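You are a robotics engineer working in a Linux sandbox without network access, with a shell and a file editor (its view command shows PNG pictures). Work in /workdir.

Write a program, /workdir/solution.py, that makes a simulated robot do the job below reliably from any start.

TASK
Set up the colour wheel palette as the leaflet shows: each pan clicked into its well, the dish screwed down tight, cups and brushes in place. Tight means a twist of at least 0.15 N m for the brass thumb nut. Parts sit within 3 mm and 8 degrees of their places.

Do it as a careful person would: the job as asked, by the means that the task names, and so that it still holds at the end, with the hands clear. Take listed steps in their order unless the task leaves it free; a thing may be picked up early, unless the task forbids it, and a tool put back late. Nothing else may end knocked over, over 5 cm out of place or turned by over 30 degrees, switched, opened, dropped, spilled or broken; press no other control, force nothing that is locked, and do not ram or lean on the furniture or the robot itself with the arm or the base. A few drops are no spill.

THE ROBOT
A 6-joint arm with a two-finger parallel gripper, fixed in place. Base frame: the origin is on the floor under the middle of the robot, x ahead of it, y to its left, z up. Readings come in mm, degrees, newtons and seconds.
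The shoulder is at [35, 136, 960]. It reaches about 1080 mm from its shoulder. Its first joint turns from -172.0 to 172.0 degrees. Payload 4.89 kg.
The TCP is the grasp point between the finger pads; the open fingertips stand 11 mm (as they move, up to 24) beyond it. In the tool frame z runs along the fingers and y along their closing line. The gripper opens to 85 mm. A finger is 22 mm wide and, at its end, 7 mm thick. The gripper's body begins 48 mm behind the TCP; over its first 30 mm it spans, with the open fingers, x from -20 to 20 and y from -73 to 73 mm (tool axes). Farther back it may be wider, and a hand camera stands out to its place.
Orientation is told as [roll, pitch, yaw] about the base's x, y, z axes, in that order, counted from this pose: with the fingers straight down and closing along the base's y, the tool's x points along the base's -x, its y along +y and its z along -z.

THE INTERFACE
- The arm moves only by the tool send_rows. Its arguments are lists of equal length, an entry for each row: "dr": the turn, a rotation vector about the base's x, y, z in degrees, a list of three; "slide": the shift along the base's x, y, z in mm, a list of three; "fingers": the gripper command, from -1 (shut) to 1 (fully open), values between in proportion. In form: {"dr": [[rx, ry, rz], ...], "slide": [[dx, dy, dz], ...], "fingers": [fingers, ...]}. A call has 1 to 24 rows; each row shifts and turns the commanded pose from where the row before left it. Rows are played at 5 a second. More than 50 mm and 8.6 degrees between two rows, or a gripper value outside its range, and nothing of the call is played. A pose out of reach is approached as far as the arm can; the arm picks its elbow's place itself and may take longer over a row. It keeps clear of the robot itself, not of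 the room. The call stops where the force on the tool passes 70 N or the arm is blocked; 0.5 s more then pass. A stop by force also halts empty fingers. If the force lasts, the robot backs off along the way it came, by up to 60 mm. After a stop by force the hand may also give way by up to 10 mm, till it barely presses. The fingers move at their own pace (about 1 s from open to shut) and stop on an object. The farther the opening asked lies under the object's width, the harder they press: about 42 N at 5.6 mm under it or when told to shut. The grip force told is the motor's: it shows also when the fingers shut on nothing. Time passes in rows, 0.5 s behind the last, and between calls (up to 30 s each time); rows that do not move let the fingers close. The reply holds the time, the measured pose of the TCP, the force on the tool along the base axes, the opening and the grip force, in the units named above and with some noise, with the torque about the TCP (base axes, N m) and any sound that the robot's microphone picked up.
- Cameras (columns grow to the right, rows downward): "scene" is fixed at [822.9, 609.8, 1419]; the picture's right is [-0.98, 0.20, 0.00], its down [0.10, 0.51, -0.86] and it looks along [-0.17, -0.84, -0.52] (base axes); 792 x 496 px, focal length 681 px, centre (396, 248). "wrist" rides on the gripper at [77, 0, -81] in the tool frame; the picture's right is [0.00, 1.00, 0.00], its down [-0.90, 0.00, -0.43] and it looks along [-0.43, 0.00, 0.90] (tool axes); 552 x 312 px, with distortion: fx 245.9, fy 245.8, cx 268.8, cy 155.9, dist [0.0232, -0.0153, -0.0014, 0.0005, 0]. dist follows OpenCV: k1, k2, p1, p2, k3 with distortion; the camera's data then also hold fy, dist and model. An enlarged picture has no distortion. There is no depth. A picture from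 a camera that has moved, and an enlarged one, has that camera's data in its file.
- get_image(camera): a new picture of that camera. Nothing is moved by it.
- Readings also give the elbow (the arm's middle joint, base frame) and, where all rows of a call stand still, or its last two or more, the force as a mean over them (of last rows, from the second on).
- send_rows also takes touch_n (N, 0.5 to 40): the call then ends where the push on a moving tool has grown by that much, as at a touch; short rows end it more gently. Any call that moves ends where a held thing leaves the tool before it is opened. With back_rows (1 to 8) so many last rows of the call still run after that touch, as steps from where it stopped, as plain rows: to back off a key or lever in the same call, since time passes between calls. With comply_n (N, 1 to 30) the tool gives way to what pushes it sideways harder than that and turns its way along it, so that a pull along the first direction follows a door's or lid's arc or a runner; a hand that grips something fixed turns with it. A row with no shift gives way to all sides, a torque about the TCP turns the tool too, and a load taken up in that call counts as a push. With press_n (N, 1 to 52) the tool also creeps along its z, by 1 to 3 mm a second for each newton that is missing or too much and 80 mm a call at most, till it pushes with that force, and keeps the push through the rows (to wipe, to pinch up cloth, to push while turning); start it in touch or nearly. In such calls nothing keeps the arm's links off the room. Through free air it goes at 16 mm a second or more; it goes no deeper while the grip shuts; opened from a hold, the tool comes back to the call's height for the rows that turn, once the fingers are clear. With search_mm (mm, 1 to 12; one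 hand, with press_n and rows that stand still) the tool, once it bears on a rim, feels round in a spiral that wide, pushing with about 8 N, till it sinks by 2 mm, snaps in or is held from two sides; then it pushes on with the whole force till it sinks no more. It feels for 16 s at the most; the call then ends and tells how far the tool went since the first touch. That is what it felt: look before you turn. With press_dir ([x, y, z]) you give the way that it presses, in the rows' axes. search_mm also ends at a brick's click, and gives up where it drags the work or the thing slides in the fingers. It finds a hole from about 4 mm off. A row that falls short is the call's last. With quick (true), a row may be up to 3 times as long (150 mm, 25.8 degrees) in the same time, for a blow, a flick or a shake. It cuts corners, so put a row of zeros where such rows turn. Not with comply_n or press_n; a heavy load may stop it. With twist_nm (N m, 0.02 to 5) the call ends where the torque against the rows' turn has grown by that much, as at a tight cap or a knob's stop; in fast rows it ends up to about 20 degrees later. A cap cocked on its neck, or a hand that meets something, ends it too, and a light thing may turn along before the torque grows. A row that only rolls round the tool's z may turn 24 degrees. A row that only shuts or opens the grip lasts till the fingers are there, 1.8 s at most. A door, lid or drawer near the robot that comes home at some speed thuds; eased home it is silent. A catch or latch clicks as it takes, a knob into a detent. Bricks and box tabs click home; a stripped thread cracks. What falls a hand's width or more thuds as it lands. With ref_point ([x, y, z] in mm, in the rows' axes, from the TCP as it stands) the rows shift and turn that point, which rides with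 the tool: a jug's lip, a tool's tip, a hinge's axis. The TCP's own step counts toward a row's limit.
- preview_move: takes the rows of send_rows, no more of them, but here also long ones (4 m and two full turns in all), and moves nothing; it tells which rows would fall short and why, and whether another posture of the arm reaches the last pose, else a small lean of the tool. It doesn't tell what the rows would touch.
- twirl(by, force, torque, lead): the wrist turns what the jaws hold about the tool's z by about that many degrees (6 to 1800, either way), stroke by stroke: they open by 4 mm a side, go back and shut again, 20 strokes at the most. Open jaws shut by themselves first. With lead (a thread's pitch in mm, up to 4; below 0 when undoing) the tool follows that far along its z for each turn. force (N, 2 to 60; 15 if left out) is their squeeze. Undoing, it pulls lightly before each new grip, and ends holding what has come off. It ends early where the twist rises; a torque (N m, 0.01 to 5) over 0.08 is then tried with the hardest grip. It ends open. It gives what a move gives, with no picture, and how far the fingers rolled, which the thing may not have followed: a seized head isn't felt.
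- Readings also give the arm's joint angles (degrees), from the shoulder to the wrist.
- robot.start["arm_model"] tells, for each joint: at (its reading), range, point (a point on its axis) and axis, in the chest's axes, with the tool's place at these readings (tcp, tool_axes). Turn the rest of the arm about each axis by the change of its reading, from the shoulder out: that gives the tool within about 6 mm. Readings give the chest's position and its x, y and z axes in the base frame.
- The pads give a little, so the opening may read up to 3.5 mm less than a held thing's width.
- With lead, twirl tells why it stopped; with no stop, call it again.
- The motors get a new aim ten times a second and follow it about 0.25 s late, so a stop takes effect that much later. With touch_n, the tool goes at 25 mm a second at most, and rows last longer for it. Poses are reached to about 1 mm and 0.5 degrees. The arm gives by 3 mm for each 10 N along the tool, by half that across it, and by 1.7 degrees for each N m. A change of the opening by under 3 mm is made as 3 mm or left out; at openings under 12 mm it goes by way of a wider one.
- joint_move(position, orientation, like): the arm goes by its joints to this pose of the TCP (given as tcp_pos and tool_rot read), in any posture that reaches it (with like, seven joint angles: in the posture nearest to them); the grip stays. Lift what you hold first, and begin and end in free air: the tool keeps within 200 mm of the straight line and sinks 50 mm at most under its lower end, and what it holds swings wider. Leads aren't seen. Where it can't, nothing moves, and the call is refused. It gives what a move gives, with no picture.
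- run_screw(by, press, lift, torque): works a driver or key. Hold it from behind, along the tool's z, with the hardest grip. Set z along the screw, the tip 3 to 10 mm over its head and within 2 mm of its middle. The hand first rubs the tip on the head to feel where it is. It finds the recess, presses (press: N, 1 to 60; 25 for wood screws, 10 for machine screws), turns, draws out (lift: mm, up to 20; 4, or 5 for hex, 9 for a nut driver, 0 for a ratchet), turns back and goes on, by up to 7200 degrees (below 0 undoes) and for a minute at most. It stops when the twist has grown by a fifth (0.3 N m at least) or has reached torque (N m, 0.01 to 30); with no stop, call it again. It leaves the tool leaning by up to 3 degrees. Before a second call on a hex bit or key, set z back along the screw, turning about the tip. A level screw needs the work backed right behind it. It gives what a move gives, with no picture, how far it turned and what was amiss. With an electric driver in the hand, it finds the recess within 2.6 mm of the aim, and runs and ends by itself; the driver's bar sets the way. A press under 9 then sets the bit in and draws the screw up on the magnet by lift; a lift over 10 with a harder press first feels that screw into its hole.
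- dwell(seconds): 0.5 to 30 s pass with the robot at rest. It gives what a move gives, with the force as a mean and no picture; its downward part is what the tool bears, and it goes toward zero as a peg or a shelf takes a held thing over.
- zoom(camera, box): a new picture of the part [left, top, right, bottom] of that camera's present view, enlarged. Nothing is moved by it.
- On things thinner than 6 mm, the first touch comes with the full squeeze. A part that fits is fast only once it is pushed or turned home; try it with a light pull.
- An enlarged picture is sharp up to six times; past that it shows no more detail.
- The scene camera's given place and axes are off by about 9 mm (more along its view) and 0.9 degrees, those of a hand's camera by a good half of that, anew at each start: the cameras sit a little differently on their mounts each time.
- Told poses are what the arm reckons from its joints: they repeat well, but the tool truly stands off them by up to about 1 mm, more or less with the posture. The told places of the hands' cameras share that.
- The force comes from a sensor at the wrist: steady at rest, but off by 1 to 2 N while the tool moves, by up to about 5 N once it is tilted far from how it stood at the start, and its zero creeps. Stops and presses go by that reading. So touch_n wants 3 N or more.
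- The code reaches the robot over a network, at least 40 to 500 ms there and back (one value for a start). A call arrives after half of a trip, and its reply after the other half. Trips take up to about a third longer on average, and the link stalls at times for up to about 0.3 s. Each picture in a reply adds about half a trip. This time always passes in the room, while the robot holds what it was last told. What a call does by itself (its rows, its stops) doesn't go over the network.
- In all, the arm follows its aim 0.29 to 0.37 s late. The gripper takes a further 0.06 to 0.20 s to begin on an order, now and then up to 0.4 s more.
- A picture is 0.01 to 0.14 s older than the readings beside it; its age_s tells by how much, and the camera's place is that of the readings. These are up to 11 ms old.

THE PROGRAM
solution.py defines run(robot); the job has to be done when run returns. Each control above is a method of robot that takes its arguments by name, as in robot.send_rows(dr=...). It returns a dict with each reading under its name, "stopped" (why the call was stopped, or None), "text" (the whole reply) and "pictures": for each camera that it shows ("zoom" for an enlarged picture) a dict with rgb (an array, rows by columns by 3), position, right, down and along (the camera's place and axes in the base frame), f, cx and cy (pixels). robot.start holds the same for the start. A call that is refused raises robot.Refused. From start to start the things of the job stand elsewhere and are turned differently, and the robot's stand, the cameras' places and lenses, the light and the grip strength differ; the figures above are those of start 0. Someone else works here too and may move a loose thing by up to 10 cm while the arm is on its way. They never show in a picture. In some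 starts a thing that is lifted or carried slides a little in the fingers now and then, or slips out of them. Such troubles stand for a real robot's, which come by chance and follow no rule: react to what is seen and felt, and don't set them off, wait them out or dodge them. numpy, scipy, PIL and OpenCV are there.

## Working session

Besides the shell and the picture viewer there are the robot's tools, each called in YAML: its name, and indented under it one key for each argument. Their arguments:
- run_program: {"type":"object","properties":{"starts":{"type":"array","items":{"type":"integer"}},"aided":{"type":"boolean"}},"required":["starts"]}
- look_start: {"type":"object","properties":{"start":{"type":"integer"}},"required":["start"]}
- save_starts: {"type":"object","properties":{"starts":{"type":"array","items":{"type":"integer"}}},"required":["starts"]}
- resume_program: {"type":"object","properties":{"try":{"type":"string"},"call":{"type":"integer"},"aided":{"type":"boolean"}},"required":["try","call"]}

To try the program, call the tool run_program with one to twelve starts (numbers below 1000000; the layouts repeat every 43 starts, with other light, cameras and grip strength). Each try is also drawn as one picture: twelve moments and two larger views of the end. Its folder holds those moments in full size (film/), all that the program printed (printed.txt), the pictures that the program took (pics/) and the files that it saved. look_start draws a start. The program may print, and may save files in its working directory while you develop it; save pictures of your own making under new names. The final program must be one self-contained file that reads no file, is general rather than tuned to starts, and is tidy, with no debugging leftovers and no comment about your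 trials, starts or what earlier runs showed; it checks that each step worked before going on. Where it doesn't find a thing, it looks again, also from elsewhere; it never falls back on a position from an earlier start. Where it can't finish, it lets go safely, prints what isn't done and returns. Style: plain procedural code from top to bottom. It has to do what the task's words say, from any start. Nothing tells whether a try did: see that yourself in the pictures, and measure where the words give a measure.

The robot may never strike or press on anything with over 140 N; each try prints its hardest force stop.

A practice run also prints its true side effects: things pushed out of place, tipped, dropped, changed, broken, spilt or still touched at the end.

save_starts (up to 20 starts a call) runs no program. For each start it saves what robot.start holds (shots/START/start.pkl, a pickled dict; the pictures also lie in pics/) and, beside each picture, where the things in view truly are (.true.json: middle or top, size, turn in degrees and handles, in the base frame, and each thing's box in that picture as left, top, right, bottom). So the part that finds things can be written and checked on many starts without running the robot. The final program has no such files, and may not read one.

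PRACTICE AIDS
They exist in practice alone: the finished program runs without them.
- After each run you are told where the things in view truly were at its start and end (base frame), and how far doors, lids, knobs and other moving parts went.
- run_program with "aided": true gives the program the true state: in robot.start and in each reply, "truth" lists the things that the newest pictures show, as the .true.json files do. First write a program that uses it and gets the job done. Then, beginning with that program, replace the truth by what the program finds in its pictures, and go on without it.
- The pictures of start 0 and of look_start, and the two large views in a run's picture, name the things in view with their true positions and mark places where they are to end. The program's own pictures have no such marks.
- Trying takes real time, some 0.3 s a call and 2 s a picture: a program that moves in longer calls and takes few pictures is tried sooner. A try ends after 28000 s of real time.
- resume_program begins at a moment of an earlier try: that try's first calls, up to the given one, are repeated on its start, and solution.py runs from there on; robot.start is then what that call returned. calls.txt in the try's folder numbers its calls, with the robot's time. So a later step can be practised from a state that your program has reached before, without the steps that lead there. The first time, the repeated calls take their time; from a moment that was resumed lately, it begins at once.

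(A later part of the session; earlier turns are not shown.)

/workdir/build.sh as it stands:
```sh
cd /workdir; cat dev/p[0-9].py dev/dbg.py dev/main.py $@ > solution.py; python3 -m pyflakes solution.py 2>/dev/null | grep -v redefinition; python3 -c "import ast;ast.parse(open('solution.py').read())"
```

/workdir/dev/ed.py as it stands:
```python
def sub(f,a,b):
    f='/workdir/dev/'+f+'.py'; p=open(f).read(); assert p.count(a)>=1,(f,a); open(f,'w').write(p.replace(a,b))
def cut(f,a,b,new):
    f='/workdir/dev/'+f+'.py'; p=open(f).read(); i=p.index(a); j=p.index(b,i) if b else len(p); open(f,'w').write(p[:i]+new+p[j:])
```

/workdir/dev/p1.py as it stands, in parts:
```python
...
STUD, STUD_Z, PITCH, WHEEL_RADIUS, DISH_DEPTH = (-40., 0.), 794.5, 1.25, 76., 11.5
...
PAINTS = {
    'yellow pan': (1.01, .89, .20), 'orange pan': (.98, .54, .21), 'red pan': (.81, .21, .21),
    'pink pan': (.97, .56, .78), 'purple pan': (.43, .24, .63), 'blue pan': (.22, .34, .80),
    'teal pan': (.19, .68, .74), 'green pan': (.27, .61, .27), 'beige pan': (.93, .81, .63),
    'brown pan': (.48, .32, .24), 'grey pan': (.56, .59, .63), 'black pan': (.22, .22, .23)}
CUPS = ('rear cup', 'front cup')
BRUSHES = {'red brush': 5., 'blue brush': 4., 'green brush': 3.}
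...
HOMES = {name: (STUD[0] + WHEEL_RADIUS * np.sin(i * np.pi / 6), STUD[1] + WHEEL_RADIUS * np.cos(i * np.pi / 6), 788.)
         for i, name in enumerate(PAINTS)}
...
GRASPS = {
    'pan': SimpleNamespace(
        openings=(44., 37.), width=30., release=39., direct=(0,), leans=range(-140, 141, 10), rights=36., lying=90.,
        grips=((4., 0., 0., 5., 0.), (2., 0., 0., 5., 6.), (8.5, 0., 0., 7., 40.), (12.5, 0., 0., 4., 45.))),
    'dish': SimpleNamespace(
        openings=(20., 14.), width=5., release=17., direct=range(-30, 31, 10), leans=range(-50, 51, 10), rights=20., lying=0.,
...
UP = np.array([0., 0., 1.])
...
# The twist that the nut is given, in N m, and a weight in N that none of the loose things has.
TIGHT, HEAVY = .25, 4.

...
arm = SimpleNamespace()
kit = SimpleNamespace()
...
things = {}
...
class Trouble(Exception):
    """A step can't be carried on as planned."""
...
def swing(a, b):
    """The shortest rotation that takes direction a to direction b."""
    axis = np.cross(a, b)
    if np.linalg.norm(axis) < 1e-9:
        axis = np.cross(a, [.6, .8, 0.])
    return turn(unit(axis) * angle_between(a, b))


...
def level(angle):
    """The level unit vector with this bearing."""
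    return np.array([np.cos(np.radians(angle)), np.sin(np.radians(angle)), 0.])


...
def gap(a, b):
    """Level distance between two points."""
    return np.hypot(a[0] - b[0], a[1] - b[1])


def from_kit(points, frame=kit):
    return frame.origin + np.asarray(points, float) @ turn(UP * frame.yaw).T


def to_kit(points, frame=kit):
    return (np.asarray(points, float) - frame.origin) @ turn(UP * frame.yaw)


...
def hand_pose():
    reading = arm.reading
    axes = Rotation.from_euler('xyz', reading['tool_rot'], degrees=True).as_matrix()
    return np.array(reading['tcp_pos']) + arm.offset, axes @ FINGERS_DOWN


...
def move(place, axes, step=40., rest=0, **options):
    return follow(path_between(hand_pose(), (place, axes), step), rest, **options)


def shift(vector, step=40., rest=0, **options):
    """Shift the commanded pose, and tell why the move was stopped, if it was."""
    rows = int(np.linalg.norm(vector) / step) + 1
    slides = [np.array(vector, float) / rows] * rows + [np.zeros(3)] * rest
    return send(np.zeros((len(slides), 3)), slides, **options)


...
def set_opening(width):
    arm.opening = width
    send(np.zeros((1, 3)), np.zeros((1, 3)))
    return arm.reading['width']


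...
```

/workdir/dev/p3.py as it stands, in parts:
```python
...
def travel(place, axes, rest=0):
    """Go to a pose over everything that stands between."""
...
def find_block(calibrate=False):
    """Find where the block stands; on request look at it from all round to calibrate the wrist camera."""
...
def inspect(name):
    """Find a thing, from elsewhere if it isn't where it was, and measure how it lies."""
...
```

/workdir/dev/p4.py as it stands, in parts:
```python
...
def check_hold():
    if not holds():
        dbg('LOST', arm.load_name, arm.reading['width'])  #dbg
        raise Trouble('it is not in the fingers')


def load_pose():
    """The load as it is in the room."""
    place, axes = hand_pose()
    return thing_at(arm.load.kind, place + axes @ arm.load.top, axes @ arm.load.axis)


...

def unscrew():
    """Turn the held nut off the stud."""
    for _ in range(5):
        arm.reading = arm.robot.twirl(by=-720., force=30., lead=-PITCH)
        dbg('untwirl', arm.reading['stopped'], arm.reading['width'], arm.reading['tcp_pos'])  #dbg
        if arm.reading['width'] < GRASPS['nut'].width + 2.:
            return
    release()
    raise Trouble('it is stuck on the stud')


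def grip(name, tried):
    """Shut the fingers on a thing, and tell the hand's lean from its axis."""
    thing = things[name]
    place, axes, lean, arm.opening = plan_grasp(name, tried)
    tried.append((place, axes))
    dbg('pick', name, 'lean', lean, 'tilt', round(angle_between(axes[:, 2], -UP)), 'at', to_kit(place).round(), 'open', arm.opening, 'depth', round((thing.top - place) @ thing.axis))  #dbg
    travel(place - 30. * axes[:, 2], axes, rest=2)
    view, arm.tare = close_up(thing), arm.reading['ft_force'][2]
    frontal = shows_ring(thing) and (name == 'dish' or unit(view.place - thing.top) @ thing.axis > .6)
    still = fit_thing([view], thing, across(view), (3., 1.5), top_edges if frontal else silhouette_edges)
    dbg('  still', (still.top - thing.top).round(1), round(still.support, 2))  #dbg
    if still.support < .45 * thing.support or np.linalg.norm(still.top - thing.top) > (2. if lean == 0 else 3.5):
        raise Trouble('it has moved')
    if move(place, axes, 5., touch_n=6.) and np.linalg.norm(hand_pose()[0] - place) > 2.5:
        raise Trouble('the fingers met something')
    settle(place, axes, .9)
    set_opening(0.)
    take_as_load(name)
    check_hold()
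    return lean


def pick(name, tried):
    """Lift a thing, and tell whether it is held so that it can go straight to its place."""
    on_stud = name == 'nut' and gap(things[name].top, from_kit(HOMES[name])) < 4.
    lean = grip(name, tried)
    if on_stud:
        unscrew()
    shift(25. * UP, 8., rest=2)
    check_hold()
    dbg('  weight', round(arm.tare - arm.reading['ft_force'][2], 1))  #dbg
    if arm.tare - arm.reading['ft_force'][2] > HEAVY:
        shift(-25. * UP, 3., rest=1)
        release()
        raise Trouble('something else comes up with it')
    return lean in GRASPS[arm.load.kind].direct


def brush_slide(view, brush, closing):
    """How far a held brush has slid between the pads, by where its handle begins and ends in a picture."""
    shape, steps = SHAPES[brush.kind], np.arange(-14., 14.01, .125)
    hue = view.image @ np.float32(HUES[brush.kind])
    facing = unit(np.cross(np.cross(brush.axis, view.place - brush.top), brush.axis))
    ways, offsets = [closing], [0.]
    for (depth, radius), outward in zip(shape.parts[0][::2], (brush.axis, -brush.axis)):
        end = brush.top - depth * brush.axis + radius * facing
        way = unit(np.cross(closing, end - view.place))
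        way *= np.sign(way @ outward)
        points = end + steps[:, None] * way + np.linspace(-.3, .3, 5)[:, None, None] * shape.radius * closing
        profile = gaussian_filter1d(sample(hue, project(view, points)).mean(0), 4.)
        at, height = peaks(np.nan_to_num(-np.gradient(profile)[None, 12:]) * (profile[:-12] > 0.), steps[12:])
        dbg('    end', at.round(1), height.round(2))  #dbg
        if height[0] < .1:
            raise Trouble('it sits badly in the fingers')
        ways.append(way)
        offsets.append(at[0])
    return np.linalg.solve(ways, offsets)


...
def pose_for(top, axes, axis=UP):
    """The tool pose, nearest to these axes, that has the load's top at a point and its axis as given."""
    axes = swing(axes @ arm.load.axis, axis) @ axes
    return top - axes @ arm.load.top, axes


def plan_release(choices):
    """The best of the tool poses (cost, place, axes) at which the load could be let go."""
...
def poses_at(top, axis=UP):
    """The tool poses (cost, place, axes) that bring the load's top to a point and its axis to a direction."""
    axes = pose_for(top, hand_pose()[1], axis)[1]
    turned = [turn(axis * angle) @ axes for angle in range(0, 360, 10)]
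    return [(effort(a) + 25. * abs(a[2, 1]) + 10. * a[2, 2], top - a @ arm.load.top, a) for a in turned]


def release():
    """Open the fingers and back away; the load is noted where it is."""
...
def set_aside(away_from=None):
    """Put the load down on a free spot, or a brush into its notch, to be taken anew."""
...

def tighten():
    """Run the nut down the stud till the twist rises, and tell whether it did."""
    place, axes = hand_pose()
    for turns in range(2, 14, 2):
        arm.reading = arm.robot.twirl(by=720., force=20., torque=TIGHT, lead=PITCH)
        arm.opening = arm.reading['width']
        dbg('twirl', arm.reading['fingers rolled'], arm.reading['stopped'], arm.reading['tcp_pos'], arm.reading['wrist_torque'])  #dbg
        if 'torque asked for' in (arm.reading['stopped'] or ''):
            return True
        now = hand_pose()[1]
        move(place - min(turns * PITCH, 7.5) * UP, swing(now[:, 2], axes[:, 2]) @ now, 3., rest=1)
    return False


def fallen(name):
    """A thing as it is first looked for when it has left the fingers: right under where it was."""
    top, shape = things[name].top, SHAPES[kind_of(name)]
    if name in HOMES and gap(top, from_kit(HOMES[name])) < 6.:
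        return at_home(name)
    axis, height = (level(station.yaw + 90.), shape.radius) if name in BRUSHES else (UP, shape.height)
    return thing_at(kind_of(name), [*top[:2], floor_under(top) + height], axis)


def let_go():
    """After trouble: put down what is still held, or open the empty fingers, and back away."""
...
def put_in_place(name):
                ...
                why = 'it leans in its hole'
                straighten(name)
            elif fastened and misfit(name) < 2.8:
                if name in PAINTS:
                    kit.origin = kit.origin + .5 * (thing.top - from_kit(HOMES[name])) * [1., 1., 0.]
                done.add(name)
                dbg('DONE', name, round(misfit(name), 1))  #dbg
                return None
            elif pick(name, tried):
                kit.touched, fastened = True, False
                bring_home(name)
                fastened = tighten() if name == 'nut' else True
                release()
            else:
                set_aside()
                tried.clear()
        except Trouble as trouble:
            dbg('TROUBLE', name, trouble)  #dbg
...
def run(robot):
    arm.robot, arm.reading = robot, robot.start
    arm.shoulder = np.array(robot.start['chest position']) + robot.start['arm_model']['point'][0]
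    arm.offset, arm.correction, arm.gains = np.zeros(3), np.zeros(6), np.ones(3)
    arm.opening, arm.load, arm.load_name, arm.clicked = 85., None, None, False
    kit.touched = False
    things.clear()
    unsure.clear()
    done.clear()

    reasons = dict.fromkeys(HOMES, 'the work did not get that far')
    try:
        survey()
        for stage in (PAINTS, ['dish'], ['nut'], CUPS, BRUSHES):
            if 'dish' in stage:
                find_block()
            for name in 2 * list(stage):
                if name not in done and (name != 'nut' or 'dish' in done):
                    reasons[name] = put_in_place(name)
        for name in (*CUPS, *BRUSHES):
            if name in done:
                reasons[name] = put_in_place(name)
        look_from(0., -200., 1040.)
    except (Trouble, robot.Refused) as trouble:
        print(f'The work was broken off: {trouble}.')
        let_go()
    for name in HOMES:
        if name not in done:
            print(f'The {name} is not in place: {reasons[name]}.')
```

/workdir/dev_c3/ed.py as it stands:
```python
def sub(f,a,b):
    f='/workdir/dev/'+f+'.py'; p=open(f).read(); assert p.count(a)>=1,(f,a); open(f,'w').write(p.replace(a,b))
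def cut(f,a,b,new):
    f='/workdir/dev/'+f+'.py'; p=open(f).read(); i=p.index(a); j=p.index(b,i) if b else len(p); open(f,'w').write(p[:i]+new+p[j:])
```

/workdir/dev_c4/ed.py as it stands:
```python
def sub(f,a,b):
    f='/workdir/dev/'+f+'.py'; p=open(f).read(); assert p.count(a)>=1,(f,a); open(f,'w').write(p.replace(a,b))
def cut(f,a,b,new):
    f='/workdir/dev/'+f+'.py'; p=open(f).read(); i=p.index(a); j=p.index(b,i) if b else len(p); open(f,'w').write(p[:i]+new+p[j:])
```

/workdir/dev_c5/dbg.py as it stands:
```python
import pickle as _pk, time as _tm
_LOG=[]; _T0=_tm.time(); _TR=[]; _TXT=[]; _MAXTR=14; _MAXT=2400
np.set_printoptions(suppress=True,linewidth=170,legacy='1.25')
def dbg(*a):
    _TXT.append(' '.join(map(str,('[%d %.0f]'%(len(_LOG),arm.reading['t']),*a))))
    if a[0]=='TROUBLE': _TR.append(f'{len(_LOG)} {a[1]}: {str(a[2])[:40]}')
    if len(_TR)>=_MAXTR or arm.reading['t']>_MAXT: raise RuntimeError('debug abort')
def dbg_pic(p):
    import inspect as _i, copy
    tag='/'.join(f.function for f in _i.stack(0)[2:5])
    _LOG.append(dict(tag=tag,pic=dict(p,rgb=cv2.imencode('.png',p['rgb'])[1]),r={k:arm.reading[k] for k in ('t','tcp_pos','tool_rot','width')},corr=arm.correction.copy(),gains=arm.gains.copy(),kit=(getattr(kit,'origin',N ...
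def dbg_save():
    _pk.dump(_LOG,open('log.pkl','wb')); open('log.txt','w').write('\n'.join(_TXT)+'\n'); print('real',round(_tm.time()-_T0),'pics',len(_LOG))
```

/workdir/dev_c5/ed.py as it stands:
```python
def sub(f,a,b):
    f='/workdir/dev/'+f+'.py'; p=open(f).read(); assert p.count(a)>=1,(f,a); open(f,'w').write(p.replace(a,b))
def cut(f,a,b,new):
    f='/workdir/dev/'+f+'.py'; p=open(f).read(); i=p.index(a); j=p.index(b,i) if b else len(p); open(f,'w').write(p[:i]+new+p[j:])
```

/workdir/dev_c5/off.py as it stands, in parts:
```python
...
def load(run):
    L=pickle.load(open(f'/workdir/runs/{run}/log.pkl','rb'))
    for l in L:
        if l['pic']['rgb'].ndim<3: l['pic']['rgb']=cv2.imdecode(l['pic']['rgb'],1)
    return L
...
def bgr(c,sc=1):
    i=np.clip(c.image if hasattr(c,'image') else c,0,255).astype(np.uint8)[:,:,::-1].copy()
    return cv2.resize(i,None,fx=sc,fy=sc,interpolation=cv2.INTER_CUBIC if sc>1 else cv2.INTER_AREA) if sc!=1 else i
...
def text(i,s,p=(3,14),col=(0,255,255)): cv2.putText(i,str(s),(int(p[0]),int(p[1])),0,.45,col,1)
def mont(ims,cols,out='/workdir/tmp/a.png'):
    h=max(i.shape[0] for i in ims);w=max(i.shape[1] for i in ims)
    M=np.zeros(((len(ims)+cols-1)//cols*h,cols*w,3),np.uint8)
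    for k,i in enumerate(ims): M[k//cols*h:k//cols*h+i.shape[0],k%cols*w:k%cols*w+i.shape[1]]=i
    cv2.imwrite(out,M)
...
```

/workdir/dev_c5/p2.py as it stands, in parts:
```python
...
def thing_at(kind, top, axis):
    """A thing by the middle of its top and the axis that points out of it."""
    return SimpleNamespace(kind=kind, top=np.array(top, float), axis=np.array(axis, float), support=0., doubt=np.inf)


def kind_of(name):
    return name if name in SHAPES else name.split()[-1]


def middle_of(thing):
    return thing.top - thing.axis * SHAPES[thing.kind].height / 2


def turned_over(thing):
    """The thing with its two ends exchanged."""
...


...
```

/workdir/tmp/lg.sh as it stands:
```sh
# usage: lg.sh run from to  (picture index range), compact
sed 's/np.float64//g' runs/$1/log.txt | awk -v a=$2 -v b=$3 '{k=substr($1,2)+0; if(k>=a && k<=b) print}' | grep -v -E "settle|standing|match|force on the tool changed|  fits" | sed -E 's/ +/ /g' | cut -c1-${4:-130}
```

```bash
cd /workdir && python3 - <<'E'
import sys; sys.path.insert(0,'dev')
from ed import *
cut('p4','def unscrew():','def grip(','')
cut('p4','def pick(name, tried):','def brush_slide','''def pick(name, tried):
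    """Lift a thing, and tell whether it is held so that it can go straight to its place."""
    lean = grip(name, tried)
    shift(6. * UP, 4., rest=2)
    dbg('  weight', round(arm.tare - arm.reading['ft_force'][2], 1))  #dbg
    if arm.tare - arm.reading['ft_force'][2] > HEAVY:
        shift(-6. * UP, 4., rest=1)
        release()
        raise Trouble('it is stuck to something')
    shift(20. * UP, 8.)
    check_hold()
    return lean in GRASPS[arm.load.kind].direct


''')
cut('p4','def tighten():','def fallen','''def tighten(back_first=False):
    """Run the held nut down the stud till the twist rises, and tell whether it did."""
    if back_first:
        arm.reading = arm.robot.twirl(by=-720., force=30., lead=-PITCH)
    place, axes = hand_pose()
    thread = max(load_pose().top[2] - HOMES['nut'][2] - .5, 0.)
    for turns in range(2, 14, 2):
        arm.reading = arm.robot.twirl(by=720., force=20., torque=TIGHT, lead=PITCH)
        arm.opening = arm.reading['width']
        dbg('twirl', arm.reading['fingers rolled'], arm.reading['stopped'], arm.reading['tcp_pos'], arm.reading['wrist_torque'])  #dbg
        if 'torque asked for' in (arm.reading['stopped'] or ''):
            return True
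        now = hand_pose()[1]
        move(place - min(turns * PITCH, thread) * UP, swing(now[:, 2], axes[:, 2]) @ now, 3., rest=1)
    return False


''')
sub('p4','''            elif pick(name, tried):
''','''            elif name == 'nut' and gap(thing.top, from_kit(HOMES[name])) < 4. and thing.axis[2] > .98:
                why = 'it does not run down tight'
                grip(name, [])
                kit.touched, fastened = True, tighten(back_first=fastened)
                release()
            elif pick(name, tried):
''')
cut('p4',"        for stage in (PAINTS, ['dish']","        for name in (*CUPS, *BRUSHES):",'''        for stage in (PAINTS, ('dish', 'nut'), CUPS, BRUSHES):
            for name in 2 * list(stage):
                if name not in done and (name != 'nut' or 'dish' in done):
                    reasons[name] = put_in_place(name)
            find_block()
''')
E
cat > tmp/x4.py <<'E'

# staged test: tighten again; cocked nut; nut dropped in the dish; then a cup on its head
_MAXTR=8; _MAXT=2000
_pp = put_in_place
def _flip(name, times):
    g=GRASPS[kind_of(name)]; keep=(g.leans,g.rights)
    inspect(name); g.leans=(-50,-40,40,50); g.rights=-1
    pick(name,[]); set_aside(); g.leans,g.rights=keep
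    if times==2:
        inspect(name); things[name]=turned_over(things[name]); pick(name,[]); set_aside()
    t=things[name]; things[name]=thing_at(t.kind,middle_of(t)+[12,-9,50],UP); dbg('FLIPPED',name,times)
_PLAN={'front cup':2}; _X={'drop','again'}
_bh = bring_home
def bring_home(name):
    if name=='nut' and 'drop' in _X:
        _X.discard('drop'); top=from_kit(HOMES[name])+22*level(np.random.default_rng().uniform(0,360))
        axes = plan_release(poses_at(top+30*UP))[1]
        travel(*pose_for(top+33*UP,axes)); dbg('DROP',name,to_kit(load_pose().top).round())
        set_opening(40.); set_opening(0.); check_hold()
    _bh(name)
def put_in_place(name):
    if name in PAINTS or name in BRUSHES or name=='rear cup': return 'skip'
    if name in _PLAN and name not in done:
        try: _flip(name,_PLAN.pop(name))
        except Trouble as t: dbg('TROUBLE',name,'flip '+str(t)); let_go()
    r=_pp(name)
    if name=='nut' and name in done and 'again' in _X:
        _X.discard('again'); dbg('AGAIN'); r=_pp(name)
        dbg('COCKED'); grip(name,[]); dbg(tighten(True)); release(); dbg(inspect(name).top)
    return r
_pr=print
def print(*a,**k):
    if 'skip' not in str(a) and 'that far' not in str(a): _pr(*a,**k)
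E
sh build.sh tmp/x4.py
```

```text
(no output)
```

run_program:
  starts: [5,6,8]

```text
start 5: the program ran to its end; ended at 464 s after 301 calls; force stops 0; side effects: none; picture: runs/024_start5/film.png
truly, at the start (base frame, mm): palette block middle [661.0, -322.0, 774.0], turned -135.0 degrees; mixing dish middle [513.0, -663.0, 759.0], turned -167.0 degrees; water cup middle [488.0, -403.0, 771.0], turned 47.0 degrees; water cup middle [573.0, -524.0, 771.0], turned 41.0 degrees; short red brush middle [400.0, -533.0, 767.0], turned -135.0 degrees; short blue brush middle [451.0, -477.0, 766.0], turned -135.0 degrees; short green brush middle [422.0, -502.0, 764.0], turned -135.0 degrees; round yellow pan middle [486.0, -187.0, 748.0], turned 122.0 degrees; round orange pan middle [890.0, -48.0, 757.0], turned -154.0 degrees; round red pan middle [987.0, -212.0, 757.0], turned 177.0 degrees; round pink pan middle [954.0, -269.0, 754.0], turned 121.0 degrees; round purple pan middle [871.0, -262.0, 757.0], turned -135.0 degrees; round blue pan middle [861.0, -106.0, 757.0], turned 114.0 degrees; round teal pan middle [783.0, -174.0, 757.0], turned -135.0 degrees; round green pan middle [915.0, -130.0, 757.0], turned -135.0 degrees; round beige pan middle [756.0, -52.0, 757.0], turned 166.0 degrees
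truly, at the end (base frame, mm): palette block middle [661.0, -322.0, 774.0], turned -135.0 degrees; mixing dish middle [689.0, -294.0, 787.0], turned -167.0 degrees; water cup middle [488.0, -403.0, 771.0], turned 47.0 degrees; water cup middle [544.0, -347.0, 793.0], turned 89.0 degrees; short red brush middle [400.0, -533.0, 767.0], turned -135.0 degrees; short blue brush middle [451.0, -477.0, 766.0], turned -135.0 degrees; short green brush middle [422.0, -502.0, 764.0], turned -135.0 degrees; round yellow pan middle [486.0, -187.0, 748.0], turned 122.0 degrees; round orange pan middle [890.0, -48.0, 757.0], turned -154.0 degrees; round red pan middle [987.0, -212.0, 757.0], turned 177.0 degrees; round pink pan middle [954.0, -269.0, 754.0], turned 121.0 degrees; round purple pan middle [871.0, -262.0, 757.0], turned -135.0 degrees; round blue pan middle [861.0, -106.0, 757.0], turned 114.0 degrees; round teal pan middle [783.0, -174.0, 757.0], turned -135.0 degrees; round green pan middle [915.0, -130.0, 757.0], turned -135.0 degrees; round beige pan middle [756.0, -52.0, 757.0], turned 166.0 degrees
The nut is not in place: the hand has no way to it.
real 393 pics 162
SUMMARY done 2 78 nut: lost; 88 nut: the hand has no way to it x2

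start 6: the program ran to its end; ended at 390 s after 268 calls; force stops 0; side effects: none; picture: runs/024_start6/film.png
truly, at the start (base frame, mm): palette block middle [697.0, -428.0, 774.0], turned -135.0 degrees; mixing dish middle [554.0, -735.0, 759.0], turned -164.0 degrees; water cup middle [506.0, -513.0, 771.0], turned -135.0 degrees; water cup middle [589.0, -607.0, 771.0], turned -175.0 degrees; short red brush middle [435.0, -639.0, 767.0], turned -135.0 degrees; short blue brush middle [487.0, -583.0, 766.0], turned -135.0 degrees; short green brush middle [458.0, -608.0, 764.0], turned -135.0 degrees; round yellow pan middle [808.0, -202.0, 757.0], turned 79.0 degrees; round orange pan middle [885.0, -165.0, 757.0], turned -114.0 degrees; round red pan middle [974.0, -308.0, 757.0], turned 11.0 degrees; round pink pan middle [1069.0, -267.0, 754.0], turned 37.0 degrees; round purple pan middle [921.0, -345.0, 757.0], turned 138.0 degrees; round blue pan middle [621.0, -306.0, 754.0], turned 163.0 degrees; round teal pan middle [819.0, -280.0, 757.0], turned -135.0 degrees; round green pan middle [938.0, -204.0, 757.0], turned -10.0 degrees; round beige pan middle [626.0, -185.0, 748.0], turned -94.0 degrees
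truly, at the end (base frame, mm): palette block middle [696.0, -428.0, 774.0], turned -135.0 degrees; mixing dish middle [724.0, -400.0, 787.0], turned -165.0 degrees; water cup middle [579.0, -452.0, 793.0], turned 151.0 degrees; water cup middle [589.0, -607.0, 771.0], turned -175.0 degrees; short red brush middle [435.0, -639.0, 767.0], turned -135.0 degrees; short blue brush middle [487.0, -583.0, 766.0], turned -135.0 degrees; short green brush middle [458.0, -608.0, 764.0], turned -135.0 degrees; round yellow pan middle [808.0, -202.0, 757.0], turned 79.0 degrees; round orange pan middle [885.0, -165.0, 757.0], turned -114.0 degrees; round red pan middle [974.0, -308.0, 757.0], turned 11.0 degrees; round pink pan middle [1069.0, -267.0, 754.0], turned 37.0 degrees; round purple pan middle [921.0, -345.0, 757.0], turned 138.0 degrees; round blue pan middle [621.0, -306.0, 754.0], turned 163.0 degrees; round teal pan middle [819.0, -280.0, 757.0], turned -135.0 degrees; round green pan middle [938.0, -204.0, 757.0], turned -10.0 degrees; round beige pan middle [626.0, -185.0, 748.0], turned -94.0 degrees
The nut is not in place: the hand has no way to it.
real 331 pics 148
SUMMARY done 2 78 nut: lost; 88 nut: the hand has no way to it x2

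start 8: the program ran to its end; ended at 619 s after 191 calls; force stops 0; side effects: none; picture: runs/024_start8/film.png
truly, at the start (base frame, mm): palette block middle [626.0, -357.0, 774.0], turned -135.0 degrees; mixing dish middle [545.0, -675.0, 758.0], turned -115.0 degrees; water cup middle [427.0, -453.0, 771.0], turned 82.0 degrees; water cup middle [491.0, -499.0, 771.0], turned -135.0 degrees; short red brush middle [365.0, -568.0, 767.0], turned -135.0 degrees; short blue brush middle [416.0, -512.0, 766.0], turned -135.0 degrees; short green brush middle [387.0, -537.0, 764.0], turned -135.0 degrees; round yellow pan middle [534.0, -252.0, 754.0], turned -146.0 degrees; round orange pan middle [804.0, -53.0, 757.0], turned 144.0 degrees; round red pan middle [907.0, -158.0, 757.0], turned 116.0 degrees; round pink pan middle [993.0, -213.0, 757.0], turned -66.0 degrees; round purple pan middle [724.0, -460.0, 757.0], turned -40.0 degrees; round blue pan middle [640.0, -31.0, 748.0], turned -18.0 degrees; round teal pan middle [789.0, -235.0, 757.0], turned 180.0 degrees; round green pan middle [459.0, -182.0, 748.0], turned 177.0 degrees; round beige pan middle [715.0, -182.0, 757.0], turned 67.0 degrees
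truly, at the end (base frame, mm): palette block middle [626.0, -357.0, 774.0], turned -135.0 degrees; mixing dish middle [654.0, -329.0, 787.0], turned -115.0 degrees; water cup middle [427.0, -453.0, 771.0], turned 82.0 degrees; water cup middle [491.0, -498.0, 771.0], turned -135.0 degrees; short red brush middle [364.0, -568.0, 767.0], turned -135.0 degrees; short blue brush middle [416.0, -512.0, 766.0], turned -135.0 degrees; short green brush middle [387.0, -537.0, 764.0], turned -135.0 degrees; round yellow pan middle [533.0, -251.0, 753.0], turned -146.0 degrees; round orange pan middle [804.0, -53.0, 757.0], turned 144.0 degrees; round red pan middle [906.0, -158.0, 757.0], turned 116.0 degrees; round pink pan middle [993.0, -213.0, 757.0], turned -66.0 degrees; round purple pan middle [724.0, -460.0, 757.0], turned -40.0 degrees; round blue pan middle [640.0, -31.0, 748.0], turned -18.0 degrees; round teal pan middle [789.0, -235.0, 757.0], turned 180.0 degrees; round green pan middle [459.0, -182.0, 748.0], turned 177.0 degrees; round beige pan middle [715.0, -182.0, 757.0], turned 67.0 degrees
Traceback (most recent call last):
  File "solution.py", line 1725, in run
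    try: _run(robot)
         ~~~~^^^^^^^
  File "solution.py", line 1697, in run
    reasons[name] = put_in_place(name)
                    ~~~~~~~~~~~~^^^^^^
  File "solution.py", line 1757, in put_in_place
    dbg('COCKED'); grip(name,[]); dbg(tighten(True)); release(); dbg(inspect(name).top)
                                                                 ~~~^^^^^^^^^^^^^^^^^^^
  File "solution.py", line 1714, in dbg
    if a[0]=='TROUBLE': _TR.append(f'{len(_LOG)} {a[1]}: {str(a[2])[:40]}')
       ^^^^^^^^^^^^^^^
ValueError: The truth value of an array with more than one element is ambiguous. Use a.any() or a.all()
real 533 pics 106
SUMMARY done 2 78 nut: lost
```

```bash
cd /workdir && sed -i 's/dbg(inspect(name).top)/inspect(name)/' tmp/x4.py; for s in 5 6 8; do sh tmp/lg.sh 024_start$s 78 106 130 | grep -v -E "still|toppled|block"| head -30; echo; done; grep -h weight runs/024*/log.txt | awk '{printf "%s ",$4}'; python3 - <<'E'
exec(open('/workdir/dev/off.py').read())
ims=[]
for s in (5,6,8):
    L=load(f'024_start{s}')
    ks=[k for k in range(78,90) if 'close_up/measure/' in L[k]['tag']][:3]
    for k in ks:
        i=bgr(L[k]['pic']['rgb'],.6); text(i,f"{s}: {k}"); ims.append(i)
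mont(ims,3)
E
```

```text
[78 140] weight 1.8
[78 144] DROP nut [-24. 15. 842.]
[78 147] LOST nut 0.0
[78 147] TROUBLE nut it is not in the fingers
[78 147] LOST nut 0.0
[79 152] note nut [-24. -9. 776.] 0.0 [-23. 16. 804.]
[81 156] two [0.33, 0.33, 0.48, 0.42, 0.43, 0.29, 0.42, 0.51, 0.51]
[82 163] two [0.48, 0.48, 0.46, 0.39, 0.55, 0.35, 0.16, 0.57, 0.57]
[82 163] two [0.34, 0.34, 0.29, 0.41, 0.38, 0.37, 0.29, 0.48, 0.31]
[82 163] inspect nut [-24. -23.8 793.7] tilt 100 sup 0.57
[88 172] TROUBLE nut the hand has no way to it
[89 178] note nut [-29. -2. 776.] 0.0 [-24. -24. 794.]
[91 182] two [0.35, 0.35, 0.6, 0.23, 0.3, 0.2, 0.44, 0.35, 0.51]
[92 189] two [0.41, 0.41, 0.5, 0.44, 0.36, 0.48, 0.36, 0.45, 0.33]
[92 189] two [0.33, 0.33, 0.43, 0.25, 0.26, 0.33, 0.32, 0.48, 0.34]
[92 189] inspect nut [-27.6 -11.3 776.2] tilt 165 sup 0.6
[92 189] TROUBLE nut the hand has no way to it
[100 204] inspect front cup [205.3 80.3 794. ] tilt 0 sup 0.95
[100 204] pick front cup lean 40 tilt 40 at [208. 71. 792.] open 61.0 depth 2
[101 215] weight 1.0
[102 224] aside front cup [225. 80. 782.] tilt 50
[105 238] two [0.9, 0.3, 0.17, 0.35, 0.37, 0.18, 0.24, 0.17, 0.42, 0.22, 0.17, 0.16, 0.9, 0.88, 0.15, 0.28, 0.15, 0.9, 0.11, 0.38]
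[106 244] ends 0.62 [ 0.5 -0.1 0.1] cup
[106 244] inspect front cup [225.4 78.4 772.1] tilt 90 sup 0.9
[106 244] pick front cup lean -80 tilt 10 at [217. 111. 787.] open 61.0 depth 11

[78 130] weight -0.1
[78 134] DROP nut [-52. -20. 842.]
[78 137] LOST nut 0.0
[78 137] TROUBLE nut it is not in the fingers
[78 137] LOST nut 0.0
[79 142] note nut [-61. 0. 776.] 0.0 [-52. -19. 804.]
[81 146] two [0.47, 0.47, 0.5, 0.37, 0.62, 0.35, 0.46, 0.32, 0.28]
[82 152] two [0.52, 0.52, 0.34, 0.28, 0.31, 0.4, 0.35, 0.29, 0.47]
[82 152] two [0.41, 0.41, 0.48, 0.16, 0.55, 0.42, 0.42, 0.46, 0.14]
[82 152] inspect nut [-58. 12.4 793.5] tilt 85 sup 0.62
[88 159] TROUBLE nut the hand has no way to it
[91 170] two [0.88, 0.6, 0.47, 0.35, 0.88, 0.38, 0.39, 0.31, 0.39]
[91 170] inspect nut [-57.9 13.6 798.6] tilt 71 sup 0.88
[91 170] TROUBLE nut the hand has no way to it
[99 182] inspect front cup [194.8 -75.6 794. ] tilt 0 sup 0.96
[99 182] pick front cup lean -40 tilt 40 at [195. -66. 792.] open 61.0 depth 2
[100 192] weight 0.5
[101 198] aside front cup [ 194. -221. 773.] tilt 50
[104 213] two [0.2, 0.21, 0.31, 0.32, 0.11, 0.08, 0.28, 0.31, 0.21, 0.22, 0.15, 0.15, 0.51, 0.12, 0.34, 0.15, 0.55, 0.14, 0.24, 0.
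[105 220] two [0.62, 0.19, 0.15, 0.13, 0.1, 0.15, 0.09, 0.11, 0.18, 0.23, 0.16, 0.13, 0.61, 0.1, 0.33, 0.12, 0.45, 0.12, 0.25, 0.2
[105 220] two [0.89, 0.09, 0.15, 0.13, 0.1, 0.17, 0.16, 0.06, 0.22, 0.19, 0.2, 0.0, 0.89, 0.06, 0.11, 0.0, 0.9, 0.0, 0.15, 0.09]
[106 230] ends 0.85 [-0.1 0.2 -0.5] cup
[106 230] inspect front cup [ 193.4 -230.3 762.8] tilt 90 sup 0.9
[106 230] pick front cup lean 50 tilt 40 at [ 205. -191. 775.] open 61.0 depth 4

[78 172] weight 1.7
[78 178] DROP nut [-39. 22. 842.]
[78 181] LOST nut 0.0
[78 181] TROUBLE nut it is not in the fingers
[78 181] LOST nut 0.0
[81 191] two [0.66, 0.66, 0.34, 0.34, 0.22, 0.16, 0.43, 0.43, 0.27]
[82 198] two [0.72, 0.72, 0.34, 0.28, 0.31, 0.41, 0.73, 0.35, 0.28]
[82 198] two [0.66, 0.66, 0.25, 0.34, 0.32, 0.2, 0.38, 0.42, 0.21]
[82 198] inspect nut [-34.7 20. 808.6] tilt 0 sup 0.73
[88 205] pick nut lean 0 tilt 0 at [-36. 15. 821.] open 42.0 depth -13
[89 220] weight 1.5
[90 223] slide [ 0.1 -0.3 1.1] 3.0 0.9
[90 229] lower nut [ 0.3 -0.2 -1.3] False [0.1, 0.8, 0.7]
[90 282] twirl 720.0 None [654.1, -329.0, 828.1] [-0.03, -0.02, 0.0]
[90 338] twirl 720.0 None [654.1, -329.2, 825.2] [0.02, -0.04, 0.0]
[90 393] twirl 720.0 None [653.9, -329.1, 822.4] [-0.01, 0.01, -0.01]
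[90 408] twirl 9.0 the twist at the wrist rose to the torque asked for [653.0, -324.8, 823.2] [0.0, -0.07, 0.0]
[93 417] two [0.47, 0.47, 0.28, 0.31, 0.19, 0.17, 0.27, 0.26, 0.15]
[94 424] two [0.71, 0.71, 0.4, 0.27, 0.4, 0.4, 0.42, 0.71, 0.28]
[94 424] two [0.48, 0.48, 0.15, 0.21, 0.16, 0.27, 0.32, 0.27, 0.21]
[94 424] inspect nut [-39.8 -0.1 808.6] tilt 0 sup 0.71
[94 424] DONE nut 0.2
[94 424] AGAIN
[97 436] two [0.91, 0.91, 0.42, 0.29, 0.23, 0.28, 0.26, 0.25, 0.33]
[97 436] inspect nut [-39.8 0. 808.4] tilt 0 sup 0.91
[97 436] pick nut lean 0 tilt 0 at [-40. -0. 821.] open 42.0 depth -13
[98 458] twirl 0.0 the twist at the wrist rose to the torque asked for [654.1, -329.2, 821.7] [0.02, -0.06, 0.0]
[101 468] two [0.64, 0.64, 0.24, 0.21, 0.17, 0.18, 0.09, 0.25, 0.41]
[102 475] two [0.71, 0.71, 0.31, 0.21, 0.35, 0.23, 0.71, 0.24, 0.71]
[102 475] two [0.5, 0.5, 0.27, 0.16, 0.22, 0.22, 0.27, 0.18, 0.28]

0.9 1.8 1.0 0.4 0.9 1.1 0.4 0.3 2.8 -0.1 0.5 1.1 0.1 0.0 1.1 2.2 1.7 1.5 
```

View /workdir/tmp/a.png

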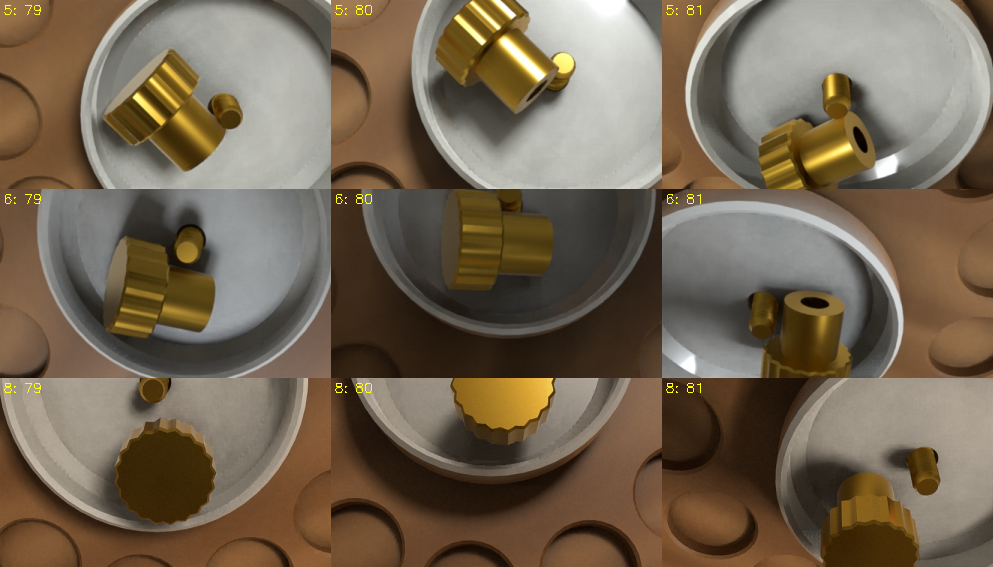

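```bash
cd /workdir && ls runs/022_start5; grep -n -m3 "" runs/022_start5/calls.txt | cut -c1-300; awk '$0~/35[0-9]\.[0-9] s|36[0-5]\.[0-9] s/' runs/022_start5/calls.txt | cut -c1-260 | head -20; sh tmp/lg.sh 024_start8 98 120 130 | grep -v two
```

```text
calls.txt
film
film.png
log.pkl
log.txt
pics
printed.txt
solution.py
1:1 4.8 s send_rows
2:2 7.7 s send_rows
3:3 8.0 s zoom
141 351.4 s send_rows
142 351.7 s zoom
143 354.8 s send_rows
144 356.6 s send_rows
145 358.5 s send_rows
146 362.1 s send_rows
147 362.3 s zoom
148 364.8 s send_rows
[98 441] still [ 0.5 -0.1 0.2] 0.93
[98 458] twirl 0.0 the twist at the wrist rose to the torque asked for [654.1, -329.2, 821.7] [0.02, -0.06, 0.0]
[102 475] inspect nut [-39.7 0.1 808.7] tilt 1 sup 0.71
[102 475] DONE nut 0.3
[102 475] COCKED
[102 475] pick nut lean 0 tilt 1 at [-40. -0. 821.] open 42.0 depth -13
[103 481] still [0.1 0.4 0.2] 0.96
[103 608] twirl 673.0 the twist at the wrist rose to the torque asked for [653.6, -329.7, 823.5] [-0.03, 0.0, 0.0]
[103 608] True
[106 618] inspect nut [-39.8 -0.5 808.3] tilt 1 sup 0.91
[106 618] [ 653.93780112 -327.85081534 808.30986165]
```

```bash
cd /workdir && python3 - <<'E'
import sys; sys.path.insert(0,'dev')
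from ed import *
sub('p1','TIGHT, HEAVY = .25, 4.','TIGHT, HEAVY = .25, 5.')
sub('p4','shift(6. * UP, 4., rest=2)','shift(6. * UP, 4., rest=3)')
E
sh build.sh
```

```text
(no output)
```

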